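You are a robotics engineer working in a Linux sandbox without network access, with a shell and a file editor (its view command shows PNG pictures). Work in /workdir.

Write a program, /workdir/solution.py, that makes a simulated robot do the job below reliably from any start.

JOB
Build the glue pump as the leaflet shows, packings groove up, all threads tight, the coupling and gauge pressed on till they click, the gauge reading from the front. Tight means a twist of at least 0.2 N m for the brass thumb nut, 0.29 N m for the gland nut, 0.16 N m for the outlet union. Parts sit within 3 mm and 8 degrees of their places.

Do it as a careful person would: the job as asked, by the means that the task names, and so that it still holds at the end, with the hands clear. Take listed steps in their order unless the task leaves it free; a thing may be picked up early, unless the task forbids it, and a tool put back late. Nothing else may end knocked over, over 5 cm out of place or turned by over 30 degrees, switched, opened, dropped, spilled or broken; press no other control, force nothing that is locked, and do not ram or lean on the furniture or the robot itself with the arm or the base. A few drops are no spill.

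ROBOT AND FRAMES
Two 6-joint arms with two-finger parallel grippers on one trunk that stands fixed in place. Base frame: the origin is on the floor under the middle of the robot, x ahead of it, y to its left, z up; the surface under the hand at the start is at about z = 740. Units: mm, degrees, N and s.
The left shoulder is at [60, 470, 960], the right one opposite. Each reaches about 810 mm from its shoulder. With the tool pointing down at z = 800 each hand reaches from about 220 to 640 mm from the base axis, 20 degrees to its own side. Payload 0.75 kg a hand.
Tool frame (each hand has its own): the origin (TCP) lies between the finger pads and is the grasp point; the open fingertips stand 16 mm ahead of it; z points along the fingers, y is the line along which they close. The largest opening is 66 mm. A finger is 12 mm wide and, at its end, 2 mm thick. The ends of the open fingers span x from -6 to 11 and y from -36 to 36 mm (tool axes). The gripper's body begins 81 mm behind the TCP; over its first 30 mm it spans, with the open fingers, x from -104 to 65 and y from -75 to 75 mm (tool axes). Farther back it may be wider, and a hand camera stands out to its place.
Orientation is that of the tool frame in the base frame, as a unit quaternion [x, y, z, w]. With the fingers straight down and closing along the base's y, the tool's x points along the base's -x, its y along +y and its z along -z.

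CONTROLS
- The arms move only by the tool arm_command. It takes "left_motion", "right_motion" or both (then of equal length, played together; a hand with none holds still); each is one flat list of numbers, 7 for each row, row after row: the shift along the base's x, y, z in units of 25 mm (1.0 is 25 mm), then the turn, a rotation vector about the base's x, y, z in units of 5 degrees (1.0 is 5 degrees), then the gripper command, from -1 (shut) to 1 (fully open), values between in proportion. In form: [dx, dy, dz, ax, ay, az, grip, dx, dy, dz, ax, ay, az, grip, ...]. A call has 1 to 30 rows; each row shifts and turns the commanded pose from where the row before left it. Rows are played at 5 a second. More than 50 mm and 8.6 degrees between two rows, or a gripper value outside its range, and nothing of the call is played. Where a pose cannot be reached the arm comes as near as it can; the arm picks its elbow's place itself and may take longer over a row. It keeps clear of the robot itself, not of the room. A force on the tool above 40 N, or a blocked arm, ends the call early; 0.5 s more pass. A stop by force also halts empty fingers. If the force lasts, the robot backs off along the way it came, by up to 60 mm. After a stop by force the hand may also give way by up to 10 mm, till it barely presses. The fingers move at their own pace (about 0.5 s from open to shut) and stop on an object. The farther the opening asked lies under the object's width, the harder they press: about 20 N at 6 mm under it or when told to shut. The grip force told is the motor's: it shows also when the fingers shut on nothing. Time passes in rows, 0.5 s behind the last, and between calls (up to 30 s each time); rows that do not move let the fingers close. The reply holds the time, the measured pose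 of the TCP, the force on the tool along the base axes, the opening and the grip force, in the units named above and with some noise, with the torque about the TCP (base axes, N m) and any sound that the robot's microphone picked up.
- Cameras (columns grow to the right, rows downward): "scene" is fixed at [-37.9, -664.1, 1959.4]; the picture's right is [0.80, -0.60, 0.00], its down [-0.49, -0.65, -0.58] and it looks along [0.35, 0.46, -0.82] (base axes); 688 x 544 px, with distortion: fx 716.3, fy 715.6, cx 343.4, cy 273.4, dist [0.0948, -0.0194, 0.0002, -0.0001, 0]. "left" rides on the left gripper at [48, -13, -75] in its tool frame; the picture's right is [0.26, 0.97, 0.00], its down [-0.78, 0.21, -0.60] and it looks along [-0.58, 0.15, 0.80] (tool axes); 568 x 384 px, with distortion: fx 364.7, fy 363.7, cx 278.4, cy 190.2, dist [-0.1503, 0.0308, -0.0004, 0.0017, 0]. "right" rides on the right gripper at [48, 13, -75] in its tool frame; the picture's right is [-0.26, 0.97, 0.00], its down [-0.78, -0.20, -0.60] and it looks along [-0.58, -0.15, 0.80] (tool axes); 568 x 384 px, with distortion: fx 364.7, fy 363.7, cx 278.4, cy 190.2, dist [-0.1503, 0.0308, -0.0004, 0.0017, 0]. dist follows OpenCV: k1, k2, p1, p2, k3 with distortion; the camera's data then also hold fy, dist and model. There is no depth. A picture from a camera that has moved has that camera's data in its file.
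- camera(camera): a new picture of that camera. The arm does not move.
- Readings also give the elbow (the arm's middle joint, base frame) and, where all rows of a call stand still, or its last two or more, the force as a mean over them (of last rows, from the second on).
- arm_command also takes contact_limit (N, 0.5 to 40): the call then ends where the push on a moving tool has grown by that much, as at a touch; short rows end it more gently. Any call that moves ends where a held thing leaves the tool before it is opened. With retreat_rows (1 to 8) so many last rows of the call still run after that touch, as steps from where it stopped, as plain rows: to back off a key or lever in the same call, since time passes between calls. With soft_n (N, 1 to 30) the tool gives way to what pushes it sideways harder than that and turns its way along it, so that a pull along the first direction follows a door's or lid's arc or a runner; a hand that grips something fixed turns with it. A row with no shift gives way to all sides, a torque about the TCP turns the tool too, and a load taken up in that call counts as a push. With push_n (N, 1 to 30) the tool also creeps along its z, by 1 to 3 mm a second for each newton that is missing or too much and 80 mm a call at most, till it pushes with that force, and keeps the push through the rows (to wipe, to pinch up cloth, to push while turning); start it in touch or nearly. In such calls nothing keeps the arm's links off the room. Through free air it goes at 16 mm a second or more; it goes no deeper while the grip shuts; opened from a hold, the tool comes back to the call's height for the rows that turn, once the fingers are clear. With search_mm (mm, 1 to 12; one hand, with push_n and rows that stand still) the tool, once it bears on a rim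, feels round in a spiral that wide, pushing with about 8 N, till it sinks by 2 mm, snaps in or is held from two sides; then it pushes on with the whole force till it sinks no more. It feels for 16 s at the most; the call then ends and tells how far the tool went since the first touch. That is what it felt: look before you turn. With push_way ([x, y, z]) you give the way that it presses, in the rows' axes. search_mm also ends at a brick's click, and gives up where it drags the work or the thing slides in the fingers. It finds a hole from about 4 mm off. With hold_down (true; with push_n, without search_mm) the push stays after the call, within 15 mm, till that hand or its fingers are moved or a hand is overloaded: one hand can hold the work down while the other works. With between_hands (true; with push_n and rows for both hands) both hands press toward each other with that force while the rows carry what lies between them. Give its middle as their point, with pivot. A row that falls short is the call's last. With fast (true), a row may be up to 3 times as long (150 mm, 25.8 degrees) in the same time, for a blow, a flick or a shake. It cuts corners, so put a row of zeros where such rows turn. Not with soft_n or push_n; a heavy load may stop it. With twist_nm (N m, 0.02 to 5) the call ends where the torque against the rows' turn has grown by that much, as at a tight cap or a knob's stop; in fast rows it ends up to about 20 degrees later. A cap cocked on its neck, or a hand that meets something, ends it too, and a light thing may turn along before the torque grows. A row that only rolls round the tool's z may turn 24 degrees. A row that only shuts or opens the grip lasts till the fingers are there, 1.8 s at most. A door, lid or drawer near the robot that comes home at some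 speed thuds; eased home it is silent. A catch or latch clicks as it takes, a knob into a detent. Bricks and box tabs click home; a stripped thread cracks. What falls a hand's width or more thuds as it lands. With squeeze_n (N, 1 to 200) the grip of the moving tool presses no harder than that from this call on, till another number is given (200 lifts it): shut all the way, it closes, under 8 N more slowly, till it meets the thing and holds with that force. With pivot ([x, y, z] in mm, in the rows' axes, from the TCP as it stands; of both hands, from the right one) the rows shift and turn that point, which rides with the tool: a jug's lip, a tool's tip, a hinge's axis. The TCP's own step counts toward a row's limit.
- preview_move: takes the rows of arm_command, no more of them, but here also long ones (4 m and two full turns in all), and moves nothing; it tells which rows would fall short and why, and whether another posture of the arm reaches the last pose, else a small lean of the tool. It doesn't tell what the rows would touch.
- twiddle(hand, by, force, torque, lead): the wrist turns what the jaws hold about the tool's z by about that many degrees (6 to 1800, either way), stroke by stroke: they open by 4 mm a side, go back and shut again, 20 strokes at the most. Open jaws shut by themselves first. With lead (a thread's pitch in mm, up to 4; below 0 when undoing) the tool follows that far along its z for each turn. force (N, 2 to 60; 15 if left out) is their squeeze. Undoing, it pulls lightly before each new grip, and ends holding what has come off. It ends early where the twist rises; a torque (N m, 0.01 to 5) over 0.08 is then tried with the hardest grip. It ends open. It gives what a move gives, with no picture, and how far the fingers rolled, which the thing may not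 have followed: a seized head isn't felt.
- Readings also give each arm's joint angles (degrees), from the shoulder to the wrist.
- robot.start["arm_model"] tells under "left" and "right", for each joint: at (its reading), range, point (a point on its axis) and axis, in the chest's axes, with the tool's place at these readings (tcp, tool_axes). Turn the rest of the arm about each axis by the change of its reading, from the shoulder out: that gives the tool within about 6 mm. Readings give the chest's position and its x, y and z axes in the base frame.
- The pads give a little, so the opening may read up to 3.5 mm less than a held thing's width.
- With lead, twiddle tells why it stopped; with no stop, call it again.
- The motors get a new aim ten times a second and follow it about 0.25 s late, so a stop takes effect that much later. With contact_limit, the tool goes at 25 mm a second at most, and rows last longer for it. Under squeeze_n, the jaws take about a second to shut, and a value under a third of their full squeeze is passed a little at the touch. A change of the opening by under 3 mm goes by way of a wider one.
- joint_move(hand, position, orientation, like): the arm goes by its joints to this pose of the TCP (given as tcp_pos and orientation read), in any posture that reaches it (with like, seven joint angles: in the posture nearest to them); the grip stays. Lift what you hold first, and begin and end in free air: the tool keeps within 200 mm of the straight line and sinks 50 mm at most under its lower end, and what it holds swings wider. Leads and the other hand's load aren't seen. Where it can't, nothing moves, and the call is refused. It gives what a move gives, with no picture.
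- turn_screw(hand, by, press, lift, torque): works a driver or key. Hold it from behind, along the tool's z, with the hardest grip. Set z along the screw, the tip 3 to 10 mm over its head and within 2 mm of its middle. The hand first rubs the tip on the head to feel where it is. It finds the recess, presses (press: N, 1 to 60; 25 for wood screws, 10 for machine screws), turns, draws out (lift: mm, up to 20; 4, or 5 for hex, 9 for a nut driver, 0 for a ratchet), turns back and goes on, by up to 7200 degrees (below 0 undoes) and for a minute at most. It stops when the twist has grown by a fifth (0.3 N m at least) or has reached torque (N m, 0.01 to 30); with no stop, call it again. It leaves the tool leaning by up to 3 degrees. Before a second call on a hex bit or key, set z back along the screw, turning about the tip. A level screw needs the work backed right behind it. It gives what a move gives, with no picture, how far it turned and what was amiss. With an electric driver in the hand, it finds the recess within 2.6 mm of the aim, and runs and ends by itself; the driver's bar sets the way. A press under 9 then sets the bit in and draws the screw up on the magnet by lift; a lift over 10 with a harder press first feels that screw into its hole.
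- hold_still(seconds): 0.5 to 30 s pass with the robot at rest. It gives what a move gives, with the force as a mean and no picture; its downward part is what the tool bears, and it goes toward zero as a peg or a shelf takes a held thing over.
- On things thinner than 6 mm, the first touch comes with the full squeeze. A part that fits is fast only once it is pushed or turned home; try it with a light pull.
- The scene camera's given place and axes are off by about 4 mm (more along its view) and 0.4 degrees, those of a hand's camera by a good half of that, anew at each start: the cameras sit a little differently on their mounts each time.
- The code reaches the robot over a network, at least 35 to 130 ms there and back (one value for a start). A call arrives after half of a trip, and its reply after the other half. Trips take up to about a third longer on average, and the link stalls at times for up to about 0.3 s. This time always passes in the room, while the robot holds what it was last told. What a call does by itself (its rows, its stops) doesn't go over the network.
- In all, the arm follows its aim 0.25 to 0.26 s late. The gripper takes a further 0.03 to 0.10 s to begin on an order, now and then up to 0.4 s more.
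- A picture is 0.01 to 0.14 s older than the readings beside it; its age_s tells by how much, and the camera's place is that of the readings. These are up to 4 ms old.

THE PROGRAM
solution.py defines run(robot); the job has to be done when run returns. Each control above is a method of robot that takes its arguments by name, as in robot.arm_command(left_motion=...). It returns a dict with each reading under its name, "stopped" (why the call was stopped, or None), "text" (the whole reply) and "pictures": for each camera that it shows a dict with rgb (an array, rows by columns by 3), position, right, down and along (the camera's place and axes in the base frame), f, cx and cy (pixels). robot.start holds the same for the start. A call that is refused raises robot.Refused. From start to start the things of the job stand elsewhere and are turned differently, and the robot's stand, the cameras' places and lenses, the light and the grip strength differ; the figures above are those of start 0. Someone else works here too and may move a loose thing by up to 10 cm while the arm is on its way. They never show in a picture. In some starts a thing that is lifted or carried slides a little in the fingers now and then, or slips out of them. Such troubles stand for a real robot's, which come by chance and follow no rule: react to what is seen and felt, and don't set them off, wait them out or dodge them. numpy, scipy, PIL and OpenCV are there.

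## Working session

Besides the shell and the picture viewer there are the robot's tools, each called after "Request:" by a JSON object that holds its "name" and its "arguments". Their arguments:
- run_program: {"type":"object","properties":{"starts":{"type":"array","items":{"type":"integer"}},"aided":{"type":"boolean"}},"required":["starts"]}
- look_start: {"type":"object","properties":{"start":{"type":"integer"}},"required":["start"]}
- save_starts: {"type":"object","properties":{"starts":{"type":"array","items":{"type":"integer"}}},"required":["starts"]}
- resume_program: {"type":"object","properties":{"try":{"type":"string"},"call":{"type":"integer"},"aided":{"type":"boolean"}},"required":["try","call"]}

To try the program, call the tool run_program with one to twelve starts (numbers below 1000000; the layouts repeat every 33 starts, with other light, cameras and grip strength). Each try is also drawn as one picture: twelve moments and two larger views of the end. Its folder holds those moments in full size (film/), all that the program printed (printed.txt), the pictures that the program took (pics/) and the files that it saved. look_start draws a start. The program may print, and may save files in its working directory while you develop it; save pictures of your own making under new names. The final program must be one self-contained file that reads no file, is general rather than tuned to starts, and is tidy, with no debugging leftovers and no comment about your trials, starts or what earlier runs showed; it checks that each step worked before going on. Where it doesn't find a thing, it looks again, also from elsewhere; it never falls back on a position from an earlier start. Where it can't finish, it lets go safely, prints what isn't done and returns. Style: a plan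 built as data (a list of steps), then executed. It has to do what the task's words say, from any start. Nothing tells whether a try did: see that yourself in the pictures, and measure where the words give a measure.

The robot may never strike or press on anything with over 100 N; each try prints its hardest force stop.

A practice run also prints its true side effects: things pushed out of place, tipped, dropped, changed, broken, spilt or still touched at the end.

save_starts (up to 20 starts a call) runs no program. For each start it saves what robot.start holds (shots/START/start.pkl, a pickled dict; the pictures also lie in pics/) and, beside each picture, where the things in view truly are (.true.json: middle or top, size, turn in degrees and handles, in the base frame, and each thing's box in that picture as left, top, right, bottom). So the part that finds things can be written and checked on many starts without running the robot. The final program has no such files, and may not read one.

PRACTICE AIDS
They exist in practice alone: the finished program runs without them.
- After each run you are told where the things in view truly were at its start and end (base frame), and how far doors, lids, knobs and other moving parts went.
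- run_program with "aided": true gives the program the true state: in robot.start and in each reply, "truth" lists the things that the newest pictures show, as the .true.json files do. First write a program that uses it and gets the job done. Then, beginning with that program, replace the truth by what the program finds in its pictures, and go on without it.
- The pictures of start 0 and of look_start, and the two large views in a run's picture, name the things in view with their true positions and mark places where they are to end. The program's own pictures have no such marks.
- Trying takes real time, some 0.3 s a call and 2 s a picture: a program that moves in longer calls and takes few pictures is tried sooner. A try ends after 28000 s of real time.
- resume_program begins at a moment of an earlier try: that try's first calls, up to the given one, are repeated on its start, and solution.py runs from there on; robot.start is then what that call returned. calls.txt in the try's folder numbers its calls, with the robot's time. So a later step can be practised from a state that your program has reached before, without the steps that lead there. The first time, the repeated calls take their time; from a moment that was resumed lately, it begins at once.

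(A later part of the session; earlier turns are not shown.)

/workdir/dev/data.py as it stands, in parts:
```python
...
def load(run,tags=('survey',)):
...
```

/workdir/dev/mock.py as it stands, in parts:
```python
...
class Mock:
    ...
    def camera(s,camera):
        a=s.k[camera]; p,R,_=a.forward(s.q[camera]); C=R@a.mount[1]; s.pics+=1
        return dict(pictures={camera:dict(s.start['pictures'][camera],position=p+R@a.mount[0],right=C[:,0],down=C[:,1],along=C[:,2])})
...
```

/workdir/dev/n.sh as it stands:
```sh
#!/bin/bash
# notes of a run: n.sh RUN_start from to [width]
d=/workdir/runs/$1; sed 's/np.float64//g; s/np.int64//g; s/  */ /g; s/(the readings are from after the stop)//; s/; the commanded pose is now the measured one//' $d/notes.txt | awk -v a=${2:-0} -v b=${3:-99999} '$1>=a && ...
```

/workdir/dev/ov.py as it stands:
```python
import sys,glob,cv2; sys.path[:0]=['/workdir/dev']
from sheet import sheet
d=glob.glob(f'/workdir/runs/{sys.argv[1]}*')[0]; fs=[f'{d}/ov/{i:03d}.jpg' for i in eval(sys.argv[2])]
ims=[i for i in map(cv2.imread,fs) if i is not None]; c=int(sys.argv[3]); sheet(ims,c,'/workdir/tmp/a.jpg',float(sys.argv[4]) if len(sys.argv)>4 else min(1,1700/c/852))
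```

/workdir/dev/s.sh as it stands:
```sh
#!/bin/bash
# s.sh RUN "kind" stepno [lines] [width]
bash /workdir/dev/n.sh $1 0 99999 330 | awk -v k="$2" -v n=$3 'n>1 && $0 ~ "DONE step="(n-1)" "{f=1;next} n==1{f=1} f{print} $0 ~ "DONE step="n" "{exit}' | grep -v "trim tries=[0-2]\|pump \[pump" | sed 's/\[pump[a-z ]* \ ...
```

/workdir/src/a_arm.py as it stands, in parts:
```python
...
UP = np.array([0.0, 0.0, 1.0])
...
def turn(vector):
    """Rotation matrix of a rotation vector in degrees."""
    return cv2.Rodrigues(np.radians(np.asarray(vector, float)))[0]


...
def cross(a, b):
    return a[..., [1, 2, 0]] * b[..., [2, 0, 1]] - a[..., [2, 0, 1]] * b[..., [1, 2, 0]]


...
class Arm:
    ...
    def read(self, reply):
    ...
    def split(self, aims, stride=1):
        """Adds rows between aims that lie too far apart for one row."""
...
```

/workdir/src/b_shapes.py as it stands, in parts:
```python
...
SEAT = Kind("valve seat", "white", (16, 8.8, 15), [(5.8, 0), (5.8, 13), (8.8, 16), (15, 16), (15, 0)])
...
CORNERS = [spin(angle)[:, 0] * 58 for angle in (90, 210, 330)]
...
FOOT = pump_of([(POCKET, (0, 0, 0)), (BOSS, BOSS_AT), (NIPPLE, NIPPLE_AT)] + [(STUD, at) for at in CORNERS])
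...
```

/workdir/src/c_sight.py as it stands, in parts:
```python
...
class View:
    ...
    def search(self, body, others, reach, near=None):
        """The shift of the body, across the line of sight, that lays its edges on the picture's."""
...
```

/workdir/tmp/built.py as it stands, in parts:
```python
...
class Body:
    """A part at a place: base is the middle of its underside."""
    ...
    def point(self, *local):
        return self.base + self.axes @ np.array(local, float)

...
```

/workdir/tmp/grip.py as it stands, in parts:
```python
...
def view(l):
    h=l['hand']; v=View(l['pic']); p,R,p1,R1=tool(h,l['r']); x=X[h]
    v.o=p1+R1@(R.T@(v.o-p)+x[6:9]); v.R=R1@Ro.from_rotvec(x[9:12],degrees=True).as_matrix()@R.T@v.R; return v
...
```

```bash
cd /workdir; bash dev/s.sh 033_start5 x 1 45 170; echo; bash dev/s.sh 033_start18 x 1 30 170
```

```text
87 survey views=40 found=19 wall=640.00
87 plan kind=valve seat arm=left lean=36 cost=133.40 relay=None
89 pick s0.82 v1.00 moved=[-0.0 0.2 -0.0] yaw=0.00 tilt=0.00 truth=seat(534,442,8 t0 y-101) #1
93 descend tries=2 owed=2.31 miss=[ 0.2 -0.2 0.6]
94 grip opening=29.00 force=21.50 miss=[ 0.2 -0.2 0.6]
97 held s0.69 v0.82 moved=[-3.1 0.3 1.7] tilt=[-0.0 -0.7 0.0] #2
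97 aim Ps0.59 s0.00 v0.00 moved=[-0.0 -0.2 1.3] yaw=0.00 #3
99 descend tries=1 owed=15.17 miss=[ 3.5 -2.7 16.4]
100 hover d=[ 4.2 -3.8 20.8] F=[-7.8 5.1 3.2] op=29.00
101 sunk d=[ 5.2 -4.9 20.7] F=[-10.3 7.5 21.5] op=29.00
103 wiggled d=[ 6.1 -6.6 20.7] F=[ 0.3 -0.6 21.6] op=29.00
105 wiggled d=[ 6.6 -7.8 21.4] F=[-12.0 8.1 17.7] op=29.00
107 wiggled d=[ 8.3 -9.4 21.9] F=[-8.8 8.0 19.9] op=29.00
107 TROUBLE why=it did not go on
111 held s0.71 v0.82 moved=[ 0.1 0.0 -0.2] tilt=[ 0.0 0.1 -0.0] #4
111 aim Ps0.55 s0.00 v0.00 moved=[ 0.3 -0.3 1.0] yaw=0.00 #5
113 TROUBLE why=the left arm was stopped: stopped in row 4 (left hand): the force on the tool passed its limit at 40 N 
118 held s0.70 v0.82 moved=[-0.0 0.0 0.0] tilt=[-0.0 -0.0 0.1] #6
118 aim Ps0.57 s0.00 v0.00 moved=[ 0.4 -0.2 1.0] yaw=0.00 #7
120 descend tries=1 owed=13.48 miss=[ 2.3 -0.3 14.6]
127 trim tries=6 miss=[ 0.0 -0.3]
127 hover d=[ 4.0 -3.3 20.8] F=[-3.4 1.6 3.3] op=29.00
128 sunk d=[ 6.1 -4.5 20.7] F=[-16.8 14.1 19.6] op=29.00
130 wiggled d=[ 7.8 -6.1 21.1] F=[-5.2 4.8 20.6] op=29.00
132 wiggled d=[ 9.4 -8.4 21.3] F=[-3.7 3.1 17.3] op=29.00
134 wiggled d=[ 9.7 -9.6 21.8] F=[-5.7 2.0 18.1] op=29.00
134 TROUBLE why=it did not go on
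140 descend tries=3 owed=1.53 miss=[ 0.4 -0.3 0.5]
142 plan kind=valve seat arm=left lean=36 cost=149.24 relay=None
145 pick s0.78 v1.00 moved=[ 2.5 -3.7 0.0] yaw=24.00 tilt=0.00 truth=seat(474,446,8 t0 y-77) #8
150 descend tries=2 owed=1.14 miss=[-0.9 -0.7 -0.5]
151 grip opening=29.00 force=22.30 miss=[-0.9 -0.7 -0.5]
156 held s0.74 v0.82 moved=[-3.1 0.3 2.0] tilt=[-0.1 -0.6 0.5] #9
156 aim Ps0.51 s0.00 v0.00 moved=[ 0.6 -0.7 1.0] yaw=0.00 #10
158 TROUBLE why=the left arm was stopped: stopped in row 4 (left hand): the force on the tool passed its limit at 42 N 
163 held s0.75 v0.81 moved=[ 0.1 0.0 -0.1] tilt=[-0.0 0.0 0.1] #11
163 aim Ps0.45 s0.00 v0.00 moved=[ 1.4 -1.3 1.1] yaw=0.00 #12
164 TROUBLE why=the left arm was stopped: stopped in row 3 (left hand): the force on the tool passed its limit at 40 N 
169 held s0.71 v0.82 moved=[-0.0 0.0 0.0] tilt=[-0.0 -0.0 0.1] #13
169 aim Ps0.51 s0.00 v0.00 moved=[ 2.4 -2.0 0.7] yaw=0.00 #14
170 TROUBLE why=the left arm was stopped: stopped in row 3 (left hand): the force on the tool passed its limit at 40 N 
175 descend tries=1 owed=-0.75 miss=[-0.6 0.0 0.4]
177 plan kind=valve seat arm=left lean=36 cost=142.05 relay=None
180 pick s0.81 v1.00 moved=[-0.1 -3.7 -0.0] yaw=-0.00 tilt=0.00 truth=seat(531,447,8 t0 y-100) #15
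183 descend tries=2 owed=1.10 miss=[-0.2 -1.1 -1.4]

45 survey views=20 found=20 wall=695.00
45 plan kind=valve seat arm=left lean=43 cost=43.51 relay=[410.0 350.0 740.0]
47 pick s0.74 v1.00 moved=[-0.2 0.0 -0.0] yaw=-0.00 tilt=0.00 truth=seat(530,138,8 t0 y14) #1
53 trim tries=4 miss=[ 0.1 -0.5]
55 descend tries=2 owed=3.17 miss=[-0.0 0.4 -0.6]
56 grip opening=28.70 force=33.70 miss=[-0.0 0.4 -0.6]
58 TROUBLE why=the left arm was stopped: stopped in row 4 (left hand): the held thing left the tool
64 search s0.64 v1.00 [valve seat [832.6 209.9 755.0] s0.77 v1.00] [valve seat [516.1 146.7 740.0] s0.64 v1.00] ev=[33, 23, 34] #2
64 plan kind=valve seat arm=left lean=0 cost=122.89 relay=None
66 pick s0.79 v1.00 moved=[-0.4 -0.2 -0.2] yaw=-0.00 tilt=0.81 truth=seat(518,141,8 t0 y4) #3
71 descend tries=2 owed=2.41 miss=[ 0.2 0.4 -0.4]
72 grip opening=28.40 force=33.10 miss=[ 0.2 0.4 -0.4]
76 held s0.70 v0.80 moved=[-0.9 -0.4 -0.3] tilt=[-0.0 -0.6 0.0] #4
76 aim Ps0.56 s0.00 v0.00 moved=[-0.4 0.1 0.6] yaw=-0.00 #5
79 descend tries=2 owed=-5.67 miss=[-1.7 2.3 -3.2]
83 trim tries=4 miss=[-0.3 -0.1]
83 hover d=[ 0.3 0.1 -0.0] F=[-3.5 3.2 3.1] op=28.40
84 sunk d=[ 0.6 -0.2 -0.0] F=[-1.5 0.7 9.0] op=28.40
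86 wiggled d=[ 0.7 0.2 -0.4] F=[ 0.3 -1.7 10.7] op=28.40
88 wiggled d=[ 1.2 -0.3 -0.6] F=[ 3.3 -5.4 10.9] op=28.40
90 wiggled d=[ 1.2 0.0 -0.9] F=[ 0.9 -3.1 13.8] op=28.10
90 TROUBLE why=it did not go on
94 held s0.69 v0.80 moved=[ 0.4 -0.1 0.1] tilt=[0.3 1.0 0.0] #6
94 aim Ps0.55 s0.00 v0.00 moved=[-0.3 -0.0 0.6] yaw=-0.00 #7
96 descend tries=1 owed=-3.16 miss=[-2.1 2.6 0.4]
104 trim tries=7 miss=[-0.2 1.3]
104 hover d=[-0.3 -1.2 3.2] F=[-3.0 2.6 1.6] op=28.10
105 sunk d=[ 1.0 -0.5 0.0] F=[-6.7 8.1 6.9] op=28.10
107 wiggled d=[ 0.8 0.4 -0.2] F=[-15.0 12.2 7.6] op=28.10
109 wiggled d=[ 0.6 0.2 -0.5] F=[-8.6 5.8 9.5] op=28.10
```

```bash
cd /workdir; python3 dev/ov.py 033_start2 "[3,5,10,12]" 2; cp tmp/a.jpg tmp/a1.jpg;  python3 dev/ov.py 033_start5 "[3,10]" 2; cp tmp/a.jpg tmp/a2.jpg; cat runs/033_start2/printed.txt | head -20; ls runs/033_start2/film; cat dev/sheet.py
```

```text
valve seat: it did not go on
valve seat: it did not go on
valve seat: it did not go on
valve seat: it did not go on
valve seat: it did not go on
valve seat: it did not go on
valve seat: it did not go on
valve seat: it did not go on
valve seat: it did not go on
Stopping: 9 attempts at the valve seat failed. Not done: valve seat, large ball, ball cage, cylinder, gasket, piston, top casting, thumb nut, thumb nut, thumb nut, support ring, blue packing, white packing, blue packing, gland nut, coupling, small ball, outlet union, gauge
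00_0s.png
01_30s.png
02_59s.png
03_83s.png
04_112s.png
05_139s.png
06_178s.png
07_226s.png
08_286s.png
09_342s.png
10_429s.png
11_534s.png
import sys,pickle,cv2,numpy as np
def sheet(ims,cols,out,scale=1,tags=None):
    L=[]
    for i,im in enumerate(ims):
        im=cv2.resize(np.ascontiguousarray(im),None,fx=scale,fy=scale,interpolation=cv2.INTER_CUBIC if scale>1 else cv2.INTER_AREA)
        if tags: cv2.putText(im,str(tags[i]),(4,16),0,0.55,(0,255,255),1)
        L.append(im)
    H=max(i.shape[0] for i in L);W=max(i.shape[1] for i in L)
    L=[cv2.copyMakeBorder(i,0,H-i.shape[0],0,W-i.shape[1],0) for i in L]
    while len(L)%cols: L.append(L[0]*0)
    cv2.imwrite(out,np.vstack([np.hstack(L[i:i+cols]) for i in range(0,len(L),cols)]))
if __name__=='__main__':
    log=pickle.load(open(sys.argv[1]+'/log.pkl','rb'))
    idx=eval(sys.argv[2]); cols=int(sys.argv[3]); sc=float(sys.argv[4])
    idx=[i for i in idx if i<len(log)]
    sheet([log[i]['pic']['rgb'][::-1,::-1,::-1] if log[i]['hand']!='scene' else log[i]['pic']['rgb'][:,:,::-1] for i in idx],cols,'/workdir/tmp/a.jpg',sc,[f"{i} {log[i]['tag']}" for i in idx])
```

View /workdir/tmp/a1.jpg

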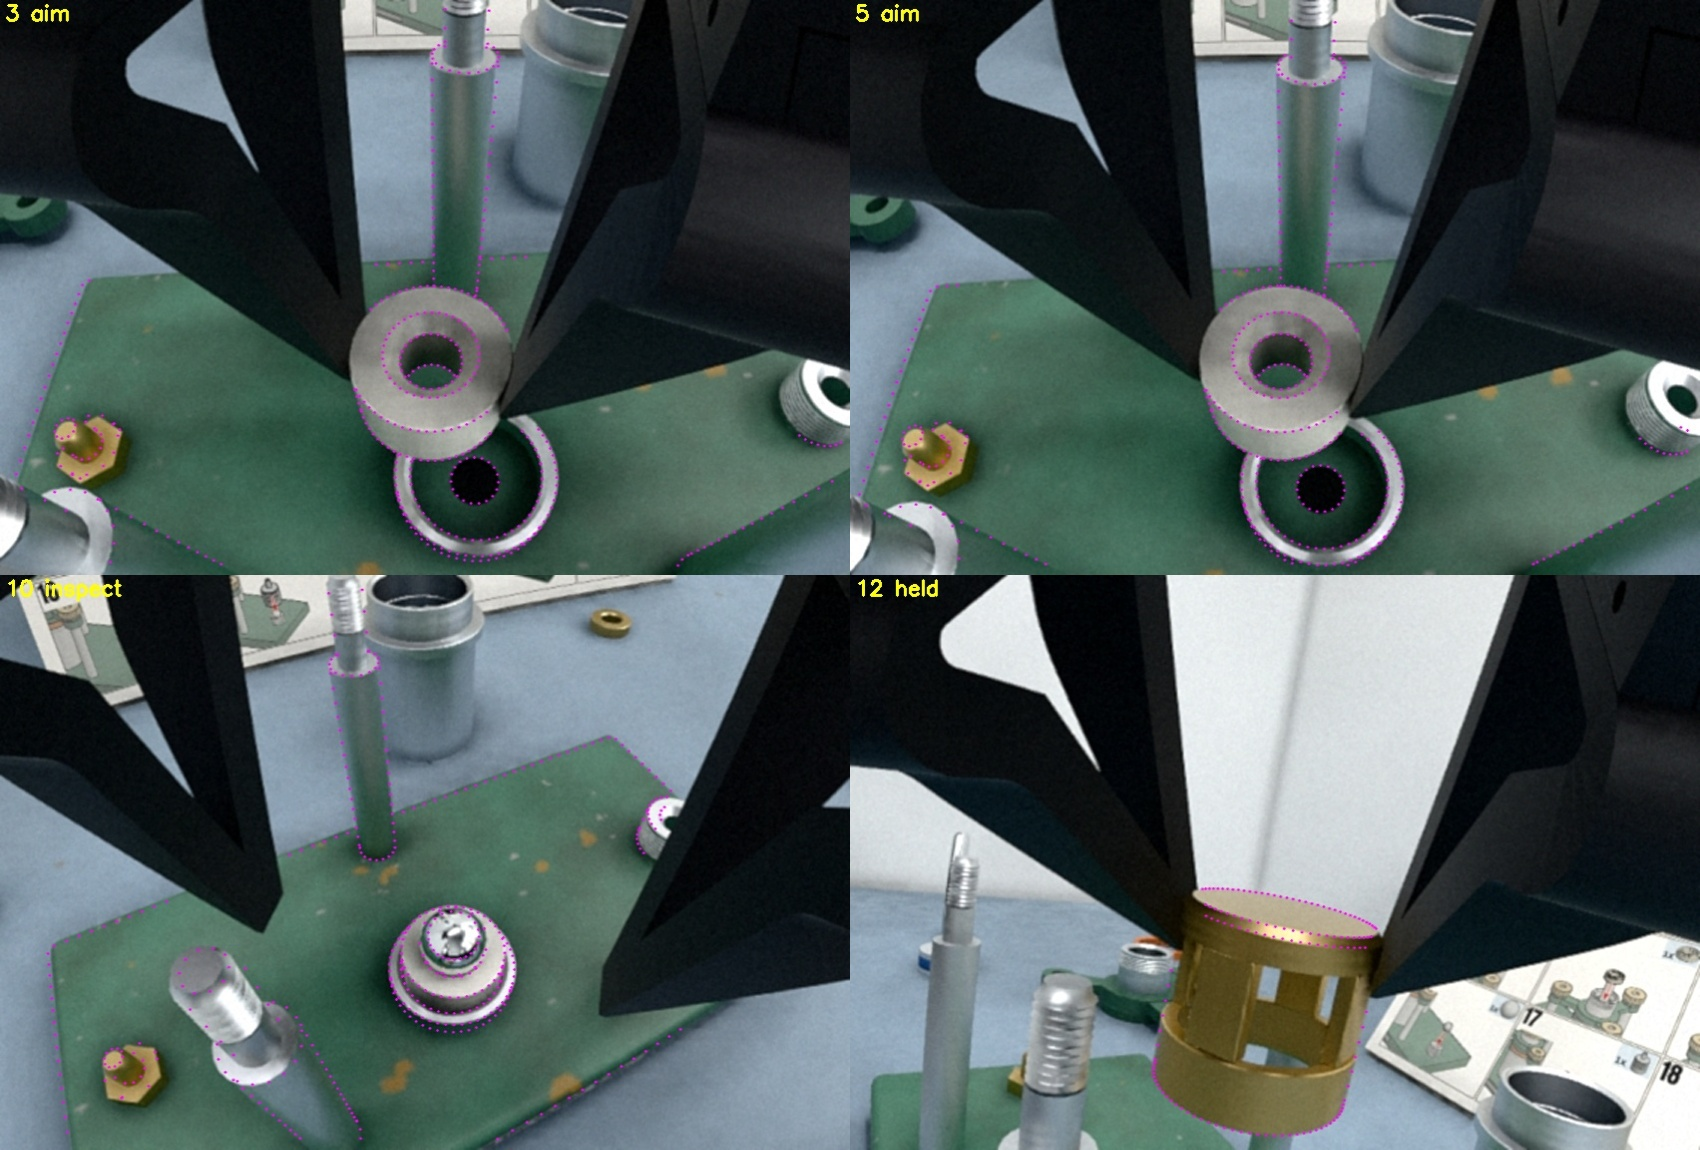

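```bash
cd /workdir; sed -i "s|d=glob.glob(f'/workdir/runs/{sys.argv\[1\]}\*')\[0\]|d=sorted(glob.glob(f'/workdir/runs/{sys.argv[1]}*'),key=len)[0]|" dev/ov.py; python3 dev/ov.py 033_start2 "[3,10]" 2; cp tmp/a.jpg tmp/a1.jpg;  python3 dev/ov.py 033_start18 "[5,7]" 2; cp tmp/a.jpg tmp/a3.jpg; python3 -c "
import cv2,numpy as np
cv2.imwrite('tmp/a.jpg',np.vstack([cv2.imread(f'tmp/a{i}.jpg') for i in (1,3,2)]))"
```

```text
(no output)
```

View /workdir/tmp/a.jpg

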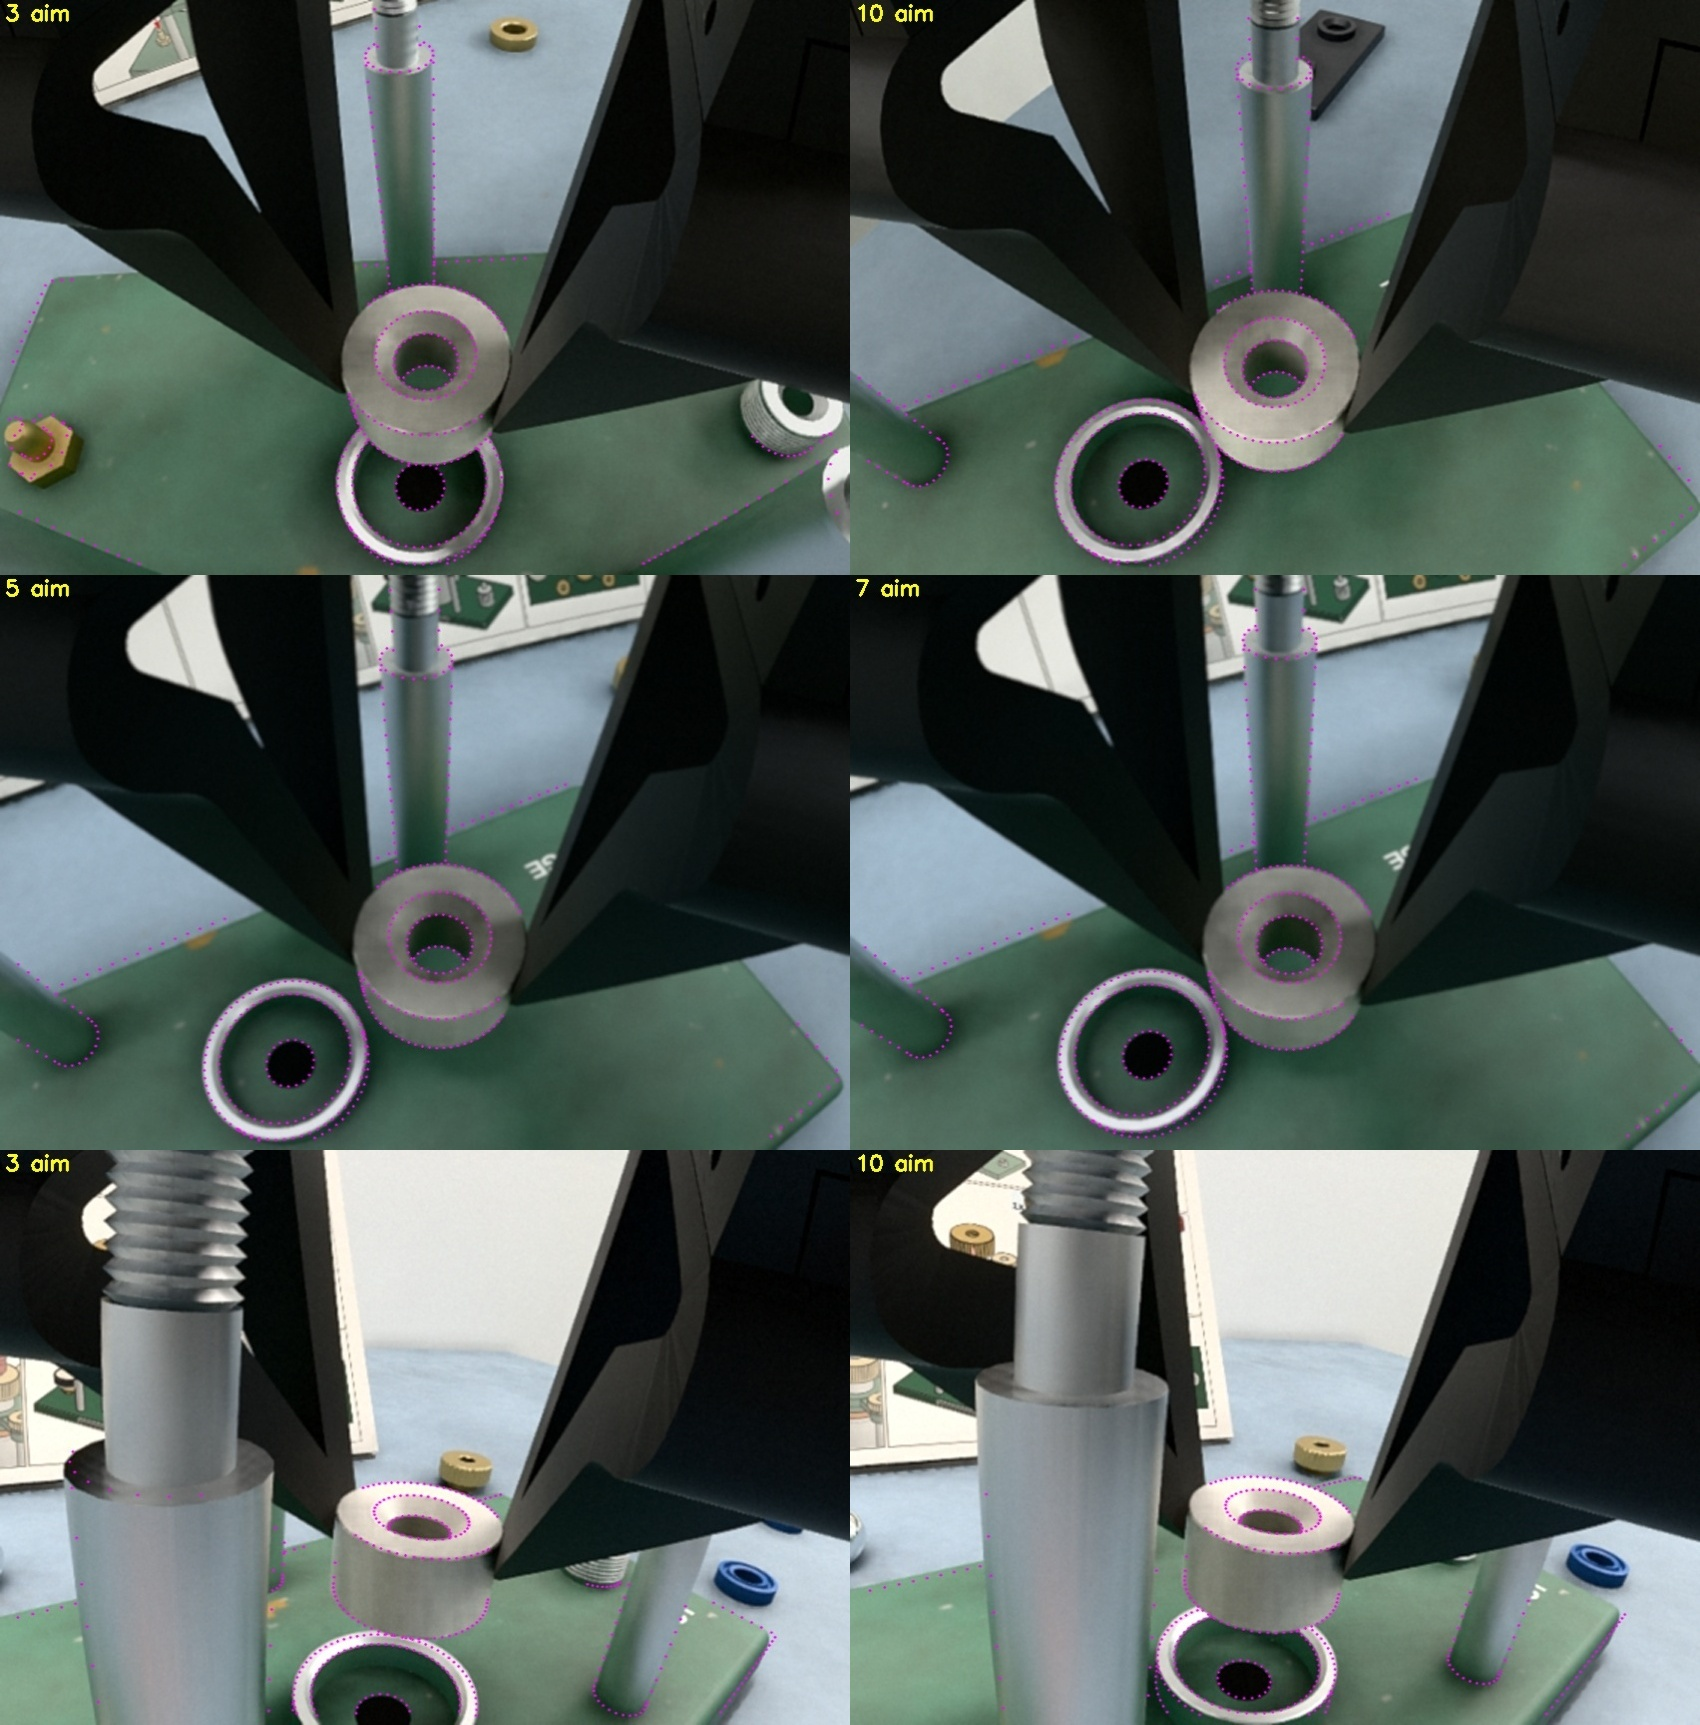

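```bash
cd /workdir; for s in 0 3 8 12 13 19 24 27 28; do echo "== $s"; bash dev/s.sh 033_start$s x 1 45 130 | grep -v "pick\|descend\|grip\|survey\|DONE\|inspect"; done; cat runs/033_start2/calls.txt | sed -n 55,62p | cut -c1-200
```

```text
== 0
45 plan kind=valve seat arm=left lean=15 cost=82.32 relay=None
55 held s0.60 v0.81 moved=[-1.4 0.7 0.7] tilt=[-0.1 -1.0 0.1] #2
55 aim Ps0.60 s0.00 v0.00 moved=[0.8 0.1 0.7] yaw=0.00 #3
59 hover d=[ 0.9 -1.2 3.7] F=[-7.4 8.6 4.6] op=28.90
60 sunk d=[ 1.4 -0.2 -1.7] F=[ 1.2 -1.1 4.0] op=28.90
62 wiggled d=[ 1.5 -1.3 -4.2] F=[ 8.7 -10.1 7.1] op=28.90
63 push d=[ 0.4 -0.9 0.9] F=[-2.6 5.1 12.0] op=28.90
== 3
45 plan kind=valve seat arm=left lean=15 cost=46.20 relay=None
54 trim tries=5 miss=[-0.8 0.3]
61 held s0.63 v0.81 moved=[-0.0 0.6 0.6] tilt=[-0.3 -0.1 0.6] #2
61 aim Ps0.44 s0.00 v0.00 moved=[-0.1 -0.8 0.6] yaw=0.00 #3
71 trim tries=7 miss=[-0.5 -0.3]
71 hover d=[ 1.2 -1.2 2.6] F=[-9.7 10.3 1.6] op=28.40
72 sunk d=[ 1.9 -0.2 -0.9] F=[ 2.4 -2.7 6.4] op=28.40
74 wiggled d=[ 0.9 -0.5 -5.1] F=[ 1.0 -1.4 4.9] op=28.40
75 push d=[ 0.8 -0.5 0.4] F=[ 2.8 -2.8 10.2] op=28.30
== 8
45 plan kind=valve seat arm=left lean=15 cost=40.46 relay=None
57 held s0.64 v0.80 moved=[-2.3 0.6 1.0] tilt=[-0.1 0.4 0.3] #2
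57 aim Ps0.57 s0.00 v0.00 moved=[-0.1 0.1 0.8] yaw=-0.00 #3
59 hover d=[ 1.1 -0.8 3.8] F=[ 3.5 -3.4 6.4] op=28.40
60 sunk d=[ 0.7 0.4 -2.5] F=[-4.0 0.8 5.1] op=28.40
62 wiggled d=[ 1.6 0.3 -4.7] F=[ 6.3 -5.1 7.5] op=28.40
63 push d=[1.4 0.4 0.4] F=[-0.4 0.9 8.8] op=28.40
== 12
45 plan kind=valve seat arm=left lean=15 cost=45.09 relay=None
55 held s0.62 v0.84 moved=[0.3 0.7 1.2] tilt=[ 0.1 0.1 -0.3] #2
55 aim Ps0.50 s0.00 v0.00 moved=[1.0 0.3 0.2] yaw=-0.00 #3
64 trim tries=7 miss=[0.0 0.1]
64 hover d=[ 0.5 -0.6 1.9] F=[-5.7 5.7 3.0] op=28.90
65 sunk d=[ 0.2 0.2 -3.8] F=[-1.8 1.4 4.8] op=28.90
66 down d=[ 0.5 -0.5 0.3] F=[-0.1 0.7 4.9] op=28.90
67 push d=[ 0.6 -0.1 -0.6] F=[-2.0 3.7 8.5] op=28.90
== 13
45 plan kind=valve seat arm=left lean=0 cost=32.19 relay=None
52 trim tries=4 miss=[-0.4 0.1]
58 held s0.67 v0.83 moved=[-0.2 0.6 -0.1] tilt=[ 0.0 -1.8 0.0] #2
58 aim Ps0.65 s0.00 v0.00 moved=[-0.4 0.5 0.2] yaw=-0.00 #3
63 hover d=[ 0.7 -0.7 2.6] F=[-9.2 9.1 3.9] op=28.50
64 sunk d=[-0.3 0.4 -5.0] F=[-8.1 8.5 5.5] op=28.50
65 push d=[-0.2 0.5 0.7] F=[-9.0 9.0 11.2] op=28.50
== 19
45 plan kind=valve seat arm=left lean=15 cost=45.63 relay=None
56 held s0.61 v0.82 moved=[-0.9 0.5 1.8] tilt=[ 0.6 -0.4 -1.6] #2
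56 aim Ps0.60 s0.00 v0.00 moved=[1.0 0.4 0.4] yaw=0.00 #3
64 trim tries=6 miss=[ 0.3 -0.2]
64 hover d=[ 0.1 -0.3 1.7] F=[-2.1 1.6 4.4] op=28.30
65 sunk d=[ 0.3 0.3 -3.1] F=[-1.8 4.6 5.1] op=28.30
66 down d=[ 0.3 -0.0 0.7] F=[-6.6 5.7 4.9] op=28.30
67 push d=[ 0.0 0.2 -1.5] F=[ 4.5 -4.9 11.0] op=28.30
== 24
45 plan kind=valve seat arm=left lean=15 cost=45.11 relay=None
56 held s0.63 v0.83 moved=[-0.4 1.0 1.0] tilt=[ 0.2 0.5 -0.4] #2
56 aim Ps0.53 s0.00 v0.00 moved=[ 0.5 -0.3 0.5] yaw=-0.00 #3
59 hover d=[ 0.5 -0.6 3.1] F=[ 1.7 -2.7 4.3] op=28.40
60 sunk d=[ 0.2 0.2 -3.0] F=[0.5 0.7 5.0] op=28.40
61 down d=[ 0.4 0.3 -0.6] F=[ 1.2 -1.0 5.0] op=28.40
62 push d=[ 0.4 0.4 -1.5] F=[-1.4 2.2 10.6] op=28.40
== 27
45 plan kind=valve seat arm=left lean=0 cost=33.08 relay=None
53 held s0.74 v0.81 moved=[-0.5 -0.3 0.4] tilt=[ 0.0 -0.9 0.0] #2
53 aim Ps0.65 s0.00 v0.00 moved=[-0.1 -0.9 0.4] yaw=-0.00 #3
63 trim tries=7 miss=[-0.2 -0.6]
63 hover d=[ 1.2 -2.0 3.5] F=[ 2.0 -2.9 2.2] op=28.60
64 sunk d=[ 1.0 -1.0 0.4] F=[-5.6 5.4 6.8] op=28.60
66 wiggled d=[ 0.7 -0.4 -2.4] F=[-5.6 7.8 8.8] op=28.60
68 wiggled d=[ 0.4 0.1 -2.4] F=[-8.3 11.8 8.7] op=28.60
70 wiggled d=[ 0.7 -0.5 -2.7] F=[-3.1 6.3 11.8] op=28.60
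70 TROUBLE why=it did not go on
74 held s0.75 v0.81 moved=[-0.1 0.0 0.0] tilt=[ 0.0 -0.5 0.0] #4
74 aim Ps0.70 s0.00 v0.00 moved=[ 0.1 -1.0 0.5] yaw=-0.00 #5
85 trim tries=6 miss=[-0.4 0.1]
85 hover d=[ 0.8 -0.5 1.3] F=[ 1.8 -2.0 3.9] op=28.60
86 sunk d=[-0.1 0.6 -2.4] F=[-6.0 6.4 5.6] op=28.60
88 wiggled d=[ 0.2 0.4 -4.8] F=[-4.3 5.5 4.1] op=28.60
89 push d=[ 0.3 0.9 -0.5] F=[-7.7 7.9 12.3] op=28.60
== 28
45 plan kind=valve seat arm=left lean=22 cost=61.49 relay=None
54 held s0.62 v0.82 moved=[-0.9 -0.2 0.6] tilt=[-0.1 0.2 0.3] #2
54 aim Ps0.45 s0.00 v0.00 moved=[0.0 0.2 0.6] yaw=0.00 #3
58 hover d=[ 0.3 -0.8 1.3] F=[ 3.6 -4.5 3.7] op=28.10
59 sunk d=[0.6 0.1 0.4] F=[-11.9 11.5 6.0] op=28.10
61 wiggled d=[ 1.4 -0.8 -5.5] F=[ 0.4 -1.3 5.4] op=28.10
62 push d=[ 1.1 -0.8 -0.8] F=[ 12.7 -16.4 9.5] op=28.10
55 111.8 s camera
56 113.2 s arm_command
57 114.6 s arm_command
58 116.2 s arm_command
59 117.8 s arm_command
60 118.9 s arm_command
61 124.3 s arm_command
62 125.3 s arm_command
```

```bash
cd /workdir; python3 -c "
import cv2,numpy as np,glob
fs=sorted(glob.glob('runs/033_start2/film/*'))
ims=[cv2.imread(f) for f in fs]; print(ims[0].shape)
"; grep -n "" runs/033_start2/replies.txt | sed -n 56,66p | cut -c1-220
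```

```text
(400, 640, 3)
56:56 arm_command {} t=113.2 left joints allow a turn about the tool's z of: [160.0, -180.0]
57:57 arm_command {} t=114.6 left joints allow a turn about the tool's z of: [160.0, -180.0]
58:58 arm_command {} t=116.2 left joints allow a turn about the tool's z of: [160.0, -180.0]
59:59 arm_command {} t=117.8 left joints allow a turn about the tool's z of: [160.0, -180.0]
60:60 arm_command {} t=118.9 left joints allow a turn about the tool's z of: [160.0, -180.0]
61:61 arm_command {} t=124.3 left joints allow a turn about the tool's z of: [160.0, -180.0]
62:62 arm_command {} t=125.3 left joints allow a turn about the tool's z of: [160.0, -180.0]
63:63 arm_command {} t=130.7 left joints allow a turn about the tool's z of: [160.0, -180.0]
64:64 arm_command {} t=131.7 left joints allow a turn about the tool's z of: [160.0, -180.0]
65:65 arm_command {} t=137.1 left joints allow a turn about the tool's z of: [160.0, -180.0]
66:66 arm_command {} t=138.9 left joints allow a turn about the tool's z of: [160.0, -180.0]
```

```bash
cd /workdir; cat > tmp/g1.py <<'E'
import sys,pickle,re; sys.path[:0]=['/workdir/dev','/workdir/src']
import lab; from f_job import *
for s in 2,18,27,13,0,3,8,12,19,24,28,5:
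    L=open(f'/workdir/runs/033_start{s}/notes.txt').read().split('DONE')[0].split('\n')
    aims=[i for i,l in enumerate(L) if ' aim ' in l]
    for i in aims[:7]:
        n=int(L[i].split('#')[1]); tag,view,bs=pickle.load(open(f'/workdir/runs/033_start{s}/ov/{n:03d}.pkl','rb'))
        pump=Body(FOOT,*bs[0][1:]); part=Body(SEAT,*bs[1][1:])
        hb=(part.base-view.at)@view.hand; ha=view.hand.T@part.axes
        axes=turn(np.degrees(cross(view.hand@ha[:,2],UP)))@view.hand
        last=None
        for l in L[i+1:]:
            if ' aim ' in l or 'TROUBLE' in l: break
            m=re.search(r'(sunk|wiggled|push) d=\[([^]]*)\]',l)
            if m: last=np.array(m[2].split(),float)+[0,0,20 if m[1]=='push' else 26]
        if last is None: continue
        at=pump.base+last-axes@hb
        print(s,n,f'z={last[2]:.1f}',np.round(hb,1),' | '.join(f'{(pump.point(x,y,97)-at)@axes} {(pump.point(x,y,121)-at)@axes}' for x,y,_ in sorted(CORNERS,key=lambda c:((pump.point(*c)-at)@axes)[1])))
E
python3 tmp/g1.py
```

```text
(no output)
```

```bash
cd /workdir; head -c 1500 runs/033_start2/notes.txt; sed -i "s/L=open(f'\/workdir\/runs\/033_start{s}\/notes.txt').read().split('DONE')\[0\]/L=open(f'\/workdir\/runs\/033_start{s}\/notes.txt').read().split('DONE')[0]/" tmp/g1.py; python3 tmp/g1.py | head
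```

```text
45 survey  views=20 found=20 wall=740.00
45 plan  kind=valve seat arm=left lean=0 cost=32.70 relay=None
47 pick [valve seat [486.2 423.7 740.0] s0.75 v1.00] moved=[-0.5  0.1 -0.0] yaw=-0.00 tilt=0.00 truth=seat(485,421,8 t0 y154) #1
49 trim  tries=0 miss=[-0.4  0.8]
51 descend  tries=2 owed=-1.07 miss=[-1.1  0.3 -0.8]
52 grip  opening=28.20 force=33.00 miss=[-1.1  0.3 -0.8]
55 held [valve seat [429.6 136.4 792.7] s0.70 v0.79] moved=[-0.5 -0.6  0.4] tilt=[-0.1 -1.2 -0.0] #2
55 aim [pump foot [423.4 144.0 740.7] s0.73 v0.73] [valve seat [429.6 136.4 792.7] s0.00 v0.00] moved=[-0.3  0.4  0.7] yaw=0.00 #3
57 descend  tries=1 owed=-2.15 miss=[-2.6  2.9 -1.5]
58 trim  tries=1 miss=[-0.1 -0.3]
58 hover  d=[ 0.6 -0.2  2.0] F=[-0.9  2.1  2.4] op=27.90
59 sunk  d=[ 0.1  0.2 -0.2] F=[-12.7  11.3   7.2] op=27.90
61 wiggled  d=[-0.4 -0.4 -0.5] F=[-4.6  3.4 10.4] op=27.90
63 wiggled  d=[-0.3 -0.4 -0.7] F=[ 8.3 -5.4 13.8] op=27.90
65 wiggled  d=[-1.0  0.0 -1.0] F=[-1.5  2.2 11.3] op=27.90
65 TROUBLE  why=it did not go on
69 held [valve seat [428.1 137.4 793.4] s0.69 v0.79] moved=[-0.1  0.0  0.1] tilt=[-0.1 -0.0 -0.0] #4
69 aim [pump foot [423.1 143.9 740.7] s0.72 v0.74] [valve seat [428.1 137.4 793.4] s0.00 v0.00] moved=[-0.6  0.3  0.7] yaw=0.00 #5
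71 descend  tries=1 owed=-0.49 miss=[-1.2  1.8  0.1]
76 trim  tries=5 miss=[-0.1 -0.4]
76 hover  d=[0.4 0.1 1.3] F=[-1.1  1.9  3.1] op=27.90
77 sunk  d=[ 0.2  0.2 -0.6] F=[-8.5  8.1  8.2] op=27.90
79 wiggled  d=[-0.6  0.5 -1.1] F=[-3.0  2.6  8.6]
```

```bash
cd /workdir; sed -i "s/(sunk|wiggled|push) d=/(sunk|wiggled|push) +d=/" tmp/g1.py; python3 tmp/g1.py | cut -c1-190
```

```text
2 3 z=25.0 [ 1.7 -0.6 24.6] [ 15.2 -56.3 -47.2] [ 15.8 -56.2 -71.2] | [-52.2  18.2 -48.8] [-51.5  18.3 -72.8] | [ 46.0  39.3 -46.1] [ 46.6  39.4 -70.1]
2 5 z=24.3 [ 1.7 -0.6 24.7] [ 14.2 -57.1 -47.8] [ 14.8 -57.1 -71.8] | [-53.0  17.5 -49.4] [-52.4  17.5 -73.4] | [ 45.2  38.4 -46.8] [ 45.9  38.4 -70.8]
2 7 z=24.0 [ 1.6 -0.6 24.7] [ 14.4 -56.8 -48.0] [ 15.1 -56.8 -71.9] | [-52.5  18.0 -49.7] [-51.9  18.0 -73.7] | [ 45.8  38.6 -47.1] [ 46.4  38.6 -71.1]
2 10 z=24.6 [ 2.8 -0.6 25.3] [ 47.7 -38.5 -45.8] [ 48.3 -38.6 -69.8] | [-50.6 -17.7 -48.4] [-50.0 -17.8 -72.4] | [ 16.6  57.0 -46.9] [ 17.2  56.9 -70.9]
2 12 z=24.6 [ 2.7 -0.5 25.4] [ 46.9 -38.5 -45.7] [ 47.5 -38.6 -69.7] | [-51.3 -17.1 -48.3] [-50.7 -17.2 -72.3] | [ 16.3  57.2 -47.0] [ 16.9  57.1 -71.0]
2 14 z=24.1 [ 2.7 -0.5 25.4] [ 47.4 -38.4 -45.9] [ 48.1 -38.5 -69.9] | [-50.8 -17.5 -49.2] [-50.1 -17.7 -73.2] | [ 16.4  57.1 -47.5] [ 17.1  57.0 -71.5]
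2 17 z=24.4 [ 1.7 -0.6 25.0] [ 14.8 -56.3 -47.5] [ 15.4 -56.2 -71.5] | [-52.4  18.3 -48.9] [-51.8  18.4 -72.9] | [ 45.8  39.3 -46.4] [ 46.4  39.4 -70.4]
18 5 z=25.1 [ 2.0 -0.4 24.3] [ 48.0 -41.1 -45.8] [ 48.7 -41.4 -69.8] | [-50.1 -19.9 -48.9] [-49.4 -20.3 -72.9] | [ 17.3  54.5 -47.9] [ 18.0  54.2 -71.9]
18 7 z=25.3 [ 2.4 -0.5 24.4] [ 46.8 -40.5 -46.5] [ 47.1 -40.7 -70.5] | [-51.4 -19.7 -47.8] [-51.2 -19.8 -71.8] | [ 15.8  55.0 -47.6] [ 16.0  54.8 -71.6]
18 10 z=24.1 [ 3.0 -0.4 25.1] [ 13.7 -56.9 -47.9] [ 13.2 -57.0 -71.9] | [-53.3  17.9 -46.6] [-53.9  17.8 -70.6] | [ 45.0  38.6 -49.0] [ 44.4  38.5 -73.0]
18 12 z=24.6 [ 3.0 -0.4 24.8] [  9.1 -56.5 -47.8] [  7.5 -56.7 -71.8] | [-57.7  18.3 -43.7] [-59.3  18.2 -67.6] | [ 40.4  38.9 -50.6] [ 38.8  38.7 -74.5]
18 14 z=24.0 [ 1.7 -0.4 24.8] [ 13.2 -57.1 -47.9] [ 12.8 -57.4 -71.9] | [-54.3  17.3 -47.4] [-54.7  17.0 -71.4] | [ 43.9  38.5 -49.4] [ 43.5  38.3 -73.4]
18 17 z=24.9 [ 3.3 -0.5 25.0] [ 49.5 -39.9 -46.1] [ 50.0 -40.0 -70.1] | [-48.8 -19.4 -48.1] [-48.3 -19.5 -72.1] | [ 18.1  55.5 -46.9] [ 18.6  55.4 -70.9]
18 19 z=24.9 [ 3.7 -0.6 25.2] [ 47.2 -39.8 -47.1] [ 47.1 -39.8 -71.1] | [-51.0 -18.5 -46.7] [-51.1 -18.5 -70.7] | [ 16.5  55.9 -46.9] [ 16.4  55.9 -70.9]
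27 3 z=23.3 [ 1.2 -0.3 26.0] [ 15.9 -57.1 -47.2] [ 16.6 -57.1 -71.2] | [-51.0  17.8 -49.3] [-50.3  17.8 -73.3] | [ 47.3  38.4 -46.6] [ 48.0  38.3 -70.6]
27 5 z=19.5 [ 1.1 -0.3 26.0] [ 15.8 -58.2 -50.9] [ 16.7 -58.2 -74.9] | [-51.2  16.6 -53.5] [-50.3  16.6 -77.5] | [ 47.1  37.3 -50.0] [ 48.0  37.2 -73.9]
13 3 z=20.7 [ 4.1  0.6 25.4] [ 18.0 -56.5 -50.4] [ 18.6 -56.6 -74.4] | [-49.7  17.7 -52.3] [-49.1  17.7 -76.3] | [ 48.5  39.2 -49.9] [ 49.0  39.1 -73.9]
0 3 z=20.9 [ 6.4  0.7 25.3] [-11.9 -57.1 -48.3] [-17.9 -57.2 -71.6] | [ 36.8  29.8 -61.3] [ 30.8  29.7 -84.6] | [-60.4  30.0 -36.2] [-66.4  29.9 -59.4]
3 3 z=20.4 [ 5.7  0.6 26.1] [ 36.3 -29.3 -60.6] [ 30.5 -29.4 -83.8] | [-61.1 -29.3 -36.0] [-67.0 -29.3 -59.3] | [-12.4  57.7 -48.5] [-18.3  57.7 -71.8]
8 3 z=20.4 [ 3.7  0.6 25.7] [-14.8 -59.3 -47.8] [-21.0 -59.6 -71.0] | [-63.6  27.7 -35.9] [-69.8  27.4 -59.1] | [ 33.4  27.7 -61.9] [ 27.2  27.4 -85.0]
12 3 z=19.4 [ 8.0  0.7 26.4] [-12.6 -56.4 -49.3] [-19.1 -56.1 -72.4] | [-60.7  30.5 -34.5] [-67.2  30.9 -57.6] | [ 36.0  30.6 -61.7] [ 29.5  30.9 -84.8]
19 3 z=18.5 [ 7.0  0.5 26.8] [-13.2 -56.7 -49.8] [-19.4 -56.4 -72.9] | [-61.8  30.1 -35.8] [-67.9  30.4 -58.9] | [ 35.3  30.4 -61.5] [ 29.2  30.7 -84.7]
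24 3 z=18.5 [ 6.4  1.0 27.1] [-14.5 -57.9 -48.3] [-21.1 -57.9 -71.4] | [-63.4  28.9 -34.8] [-69.9  28.8 -57.9] | [ 33.3  29.4 -62.2] [ 26.7  29.3 -85.3]
28 3 z=19.2 [ 9.3 -0.2 25.4] [-41.4 -52.5 -38.4] [-50.5 -52.3 -60.6] | [ 34.3   6.1 -68.9] [ 25.1   6.4 -91.1] | [-50.2  47.4 -33.6] [-59.4  47.7 -55.8]
5 3 z=47.9 [ 9.4  0.3 26.4] [-28.8 -52.7  -7.3] [-42.8 -52.4 -26.8] | [ 37.8   5.9 -54.4] [ 23.8   6.2 -73.9] | [-36.3  47.3  -0.6] [-50.3  47.5 -20.1]
5 7 z=47.8 [ 9.5  0.3 26.3] [-27.6 -53.7  -8.3] [-41.6 -53.5 -27.8] | [ 38.5   5.7 -55.2] [ 24.4   5.9 -74.7] | [-35.9  46.1  -1.1] [-49.9  46.4 -20.5]
```

```bash
cd /workdir; ls runs/033_start2/pics | sed -n 1,8p; ls runs/033_start2/pics | wc -l; cp solution.py dev/stub.py; cat > solution.py <<'E'
import sys; sys.path[:0]=['/workdir/dev','/workdir/src']
import lab, numpy as np
def show(r):
    print({t['name']:(t['centre'],t['tilt']) for t in r.get('truth',[]) if t['name'] in('pump foot','ceramic valve seat')})
def run(robot):
    show(robot.start)
    r=robot.camera(camera='left'); show(r)
    print([t for t in r['truth'] if t['name'] in('pump foot','ceramic valve seat')])
    r=robot.camera(camera='scene'); show(r)
E
```

```text
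000_left.json
000_left.png
000_right.json
000_right.png
000_scene.json
000_scene.png
006_left.json
006_left.png
70
```

Request:
{"name": "resume_program", "arguments": {"try": "033_start2", "call": 59, "aided": true}}

```text
start 2: the program ran to its end; ended at 118 s after 2 calls; force stops 0; side effects: gp seat is still touched; gp foot is still touched; picture: runs/034_start2/film.png
truly, at the start (base frame, mm): pump foot middle [431.0, 133.0, 800.0], turned -126.0 degrees; ceramic valve seat middle [485.0, 421.0, 748.0], turned 154.0 degrees; large steel ball middle [597.0, 304.0, 749.0], turned -24.0 degrees; brass ball cage middle [445.0, 648.0, 757.0], turned 1.0 degrees; pump cylinder middle [469.0, 342.0, 778.0], turned 2.0 degrees; orange gasket middle [441.0, 575.0, 744.0], turned -34.0 degrees; pump piston middle [529.0, 569.0, 790.0], turned 70.0 degrees; top casting middle [645.0, 483.0, 761.0], turned 2.0 degrees; support ring middle [582.0, -49.0, 744.0], turned -179.0 degrees; blue packing middle [367.0, -42.0, 744.0], turned -58.0 degrees; white packing middle [482.0, -104.0, 744.0], turned -36.0 degrees; blue packing middle [454.0, -196.0, 744.0], turned -96.0 degrees; small steel ball middle [365.0, 613.0, 747.0], turned -159.0 degrees; brass thumb nut middle [306.0, -139.0, 747.0], turned -81.0 degrees; brass thumb nut middle [598.0, -253.0, 747.0], turned 112.0 degrees; brass thumb nut middle [676.0, -171.0, 747.0], turned 142.0 degrees
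truly, at the end (base frame, mm): pump foot middle [431.0, 133.0, 800.0], turned -126.0 degrees; ceramic valve seat middle [421.0, 141.0, 774.0], turned 112.0 degrees; brass ball cage middle [445.0, 648.0, 757.0], turned 1.0 degrees; pump cylinder middle [469.0, 342.0, 778.0], turned 2.0 degrees; orange gasket middle [441.0, 575.0, 744.0], turned -34.0 degrees; pump piston middle [529.0, 569.0, 790.0], turned 70.0 degrees; top casting middle [645.0, 483.0, 761.0], turned 2.0 degrees; support ring middle [582.0, -49.0, 744.0], turned -179.0 degrees; blue packing middle [367.0, -42.0, 744.0], turned -58.0 degrees; white packing middle [482.0, -104.0, 744.0], turned -36.0 degrees; blue packing middle [454.0, -196.0, 744.0], turned -96.0 degrees; small steel ball middle [365.0, 613.0, 747.0], turned -159.0 degrees; brass thumb nut middle [306.0, -139.0, 747.0], turned -81.0 degrees; brass thumb nut middle [598.0, -253.0, 747.0], turned 112.0 degrees; brass thumb nut middle [676.0, -171.0, 747.0], turned 142.0 degrees; gland nut middle [472.0, -351.0, 751.0], turned 165.0 degrees
{'pump foot': ([431.0, 133.0, 800.0], 0), 'ceramic valve seat': ([421.0, 141.0, 774.0], 1)}
{'pump foot': ([431.0, 133.0, 800.0], 0), 'ceramic valve seat': ([421.0, 141.0, 774.0], 1)}
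[{'name': 'pump foot', 'centre': [431.0, 133.0, 800.0], 'size': [244.0, 122.0, 121.0], 'yaw': -126.0, 'tilt': 0, 'foot_top_z': [740.0, 861.0]}, {'name': 'ceramic valve seat', 'centre': [421.0, 141.0, 774.0], 'size': [30.0, 30.0, 16.0], 'yaw': 112.0, 'tilt': 1, 'foot_top_z': [765.0, 782.0]}]
{'pump foot': ([431.0, 133.0, 800.0], 0), 'ceramic valve seat': ([421.0, 141.0, 774.0], 1)}
```

```bash
cd /workdir; ls runs/034_start2/pics; cat dev/pic.py | head -40; cat runs/034_start2/pics/*left.json | tail -30 | tr -d '\n ' | cut -c1-900
```

```text
077_left.json
077_left.png
078_scene.json
078_scene.png
import sys,pickle,glob,json,time,re; sys.path[:0]=['/workdir/dev','/workdir/src']
import lab
from f_job import *
from sheet import sheet
from data import draw,NAMES
class R: pass
def pictures(run):
    out=[]
    for f in sorted(glob.glob(f'/workdir/runs/{run}/pics/*.json'),key=lambda f:int(f.split('/')[-1].split('_')[0])):
        if 'true' in f: continue
        n,h=f.split('/')[-1][:-5].split('_'); p=json.load(open(f)); p['file']=f[:-4]+'png'; out.append((int(n),h,p))
    return out
def survey_views(run,count=20):
    P=pictures(run); st=pickle.load(open(f"/workdir/shots/{int(run.split('start')[1])%33}/start.pkl",'rb')); r=R(); r.start=st
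    A={h:Arm(r,h,[]) for h in('left','right')}; V=[]
    for n,h,p in [x for x in P if x[0]>0 and x[1]!='scene'][:count]:
        p['rgb']=cv2.imread(p['file'])[...,::-1].copy(); a=A[h]; hand=camera_axes(p)@a.mount[1].T
        a.joints=a.solve(p['position']-hand@a.mount[0],hand); V.append(View(a,p))
    return A,V
{"position":[384.1,169.1,864.6],"right":[0.5948,0.8036,-0.0235],"down":[0.6655,-0.4757,0.5752],"along":[0.4511,-0.3578,-0.8177],"f":364.7,"cx":278.4,"cy":190.2,"fy":363.7,"dist":[-0.1503,0.0308,-0.0004,0.0017,0],"model":"radial","age_s":0.029}
```

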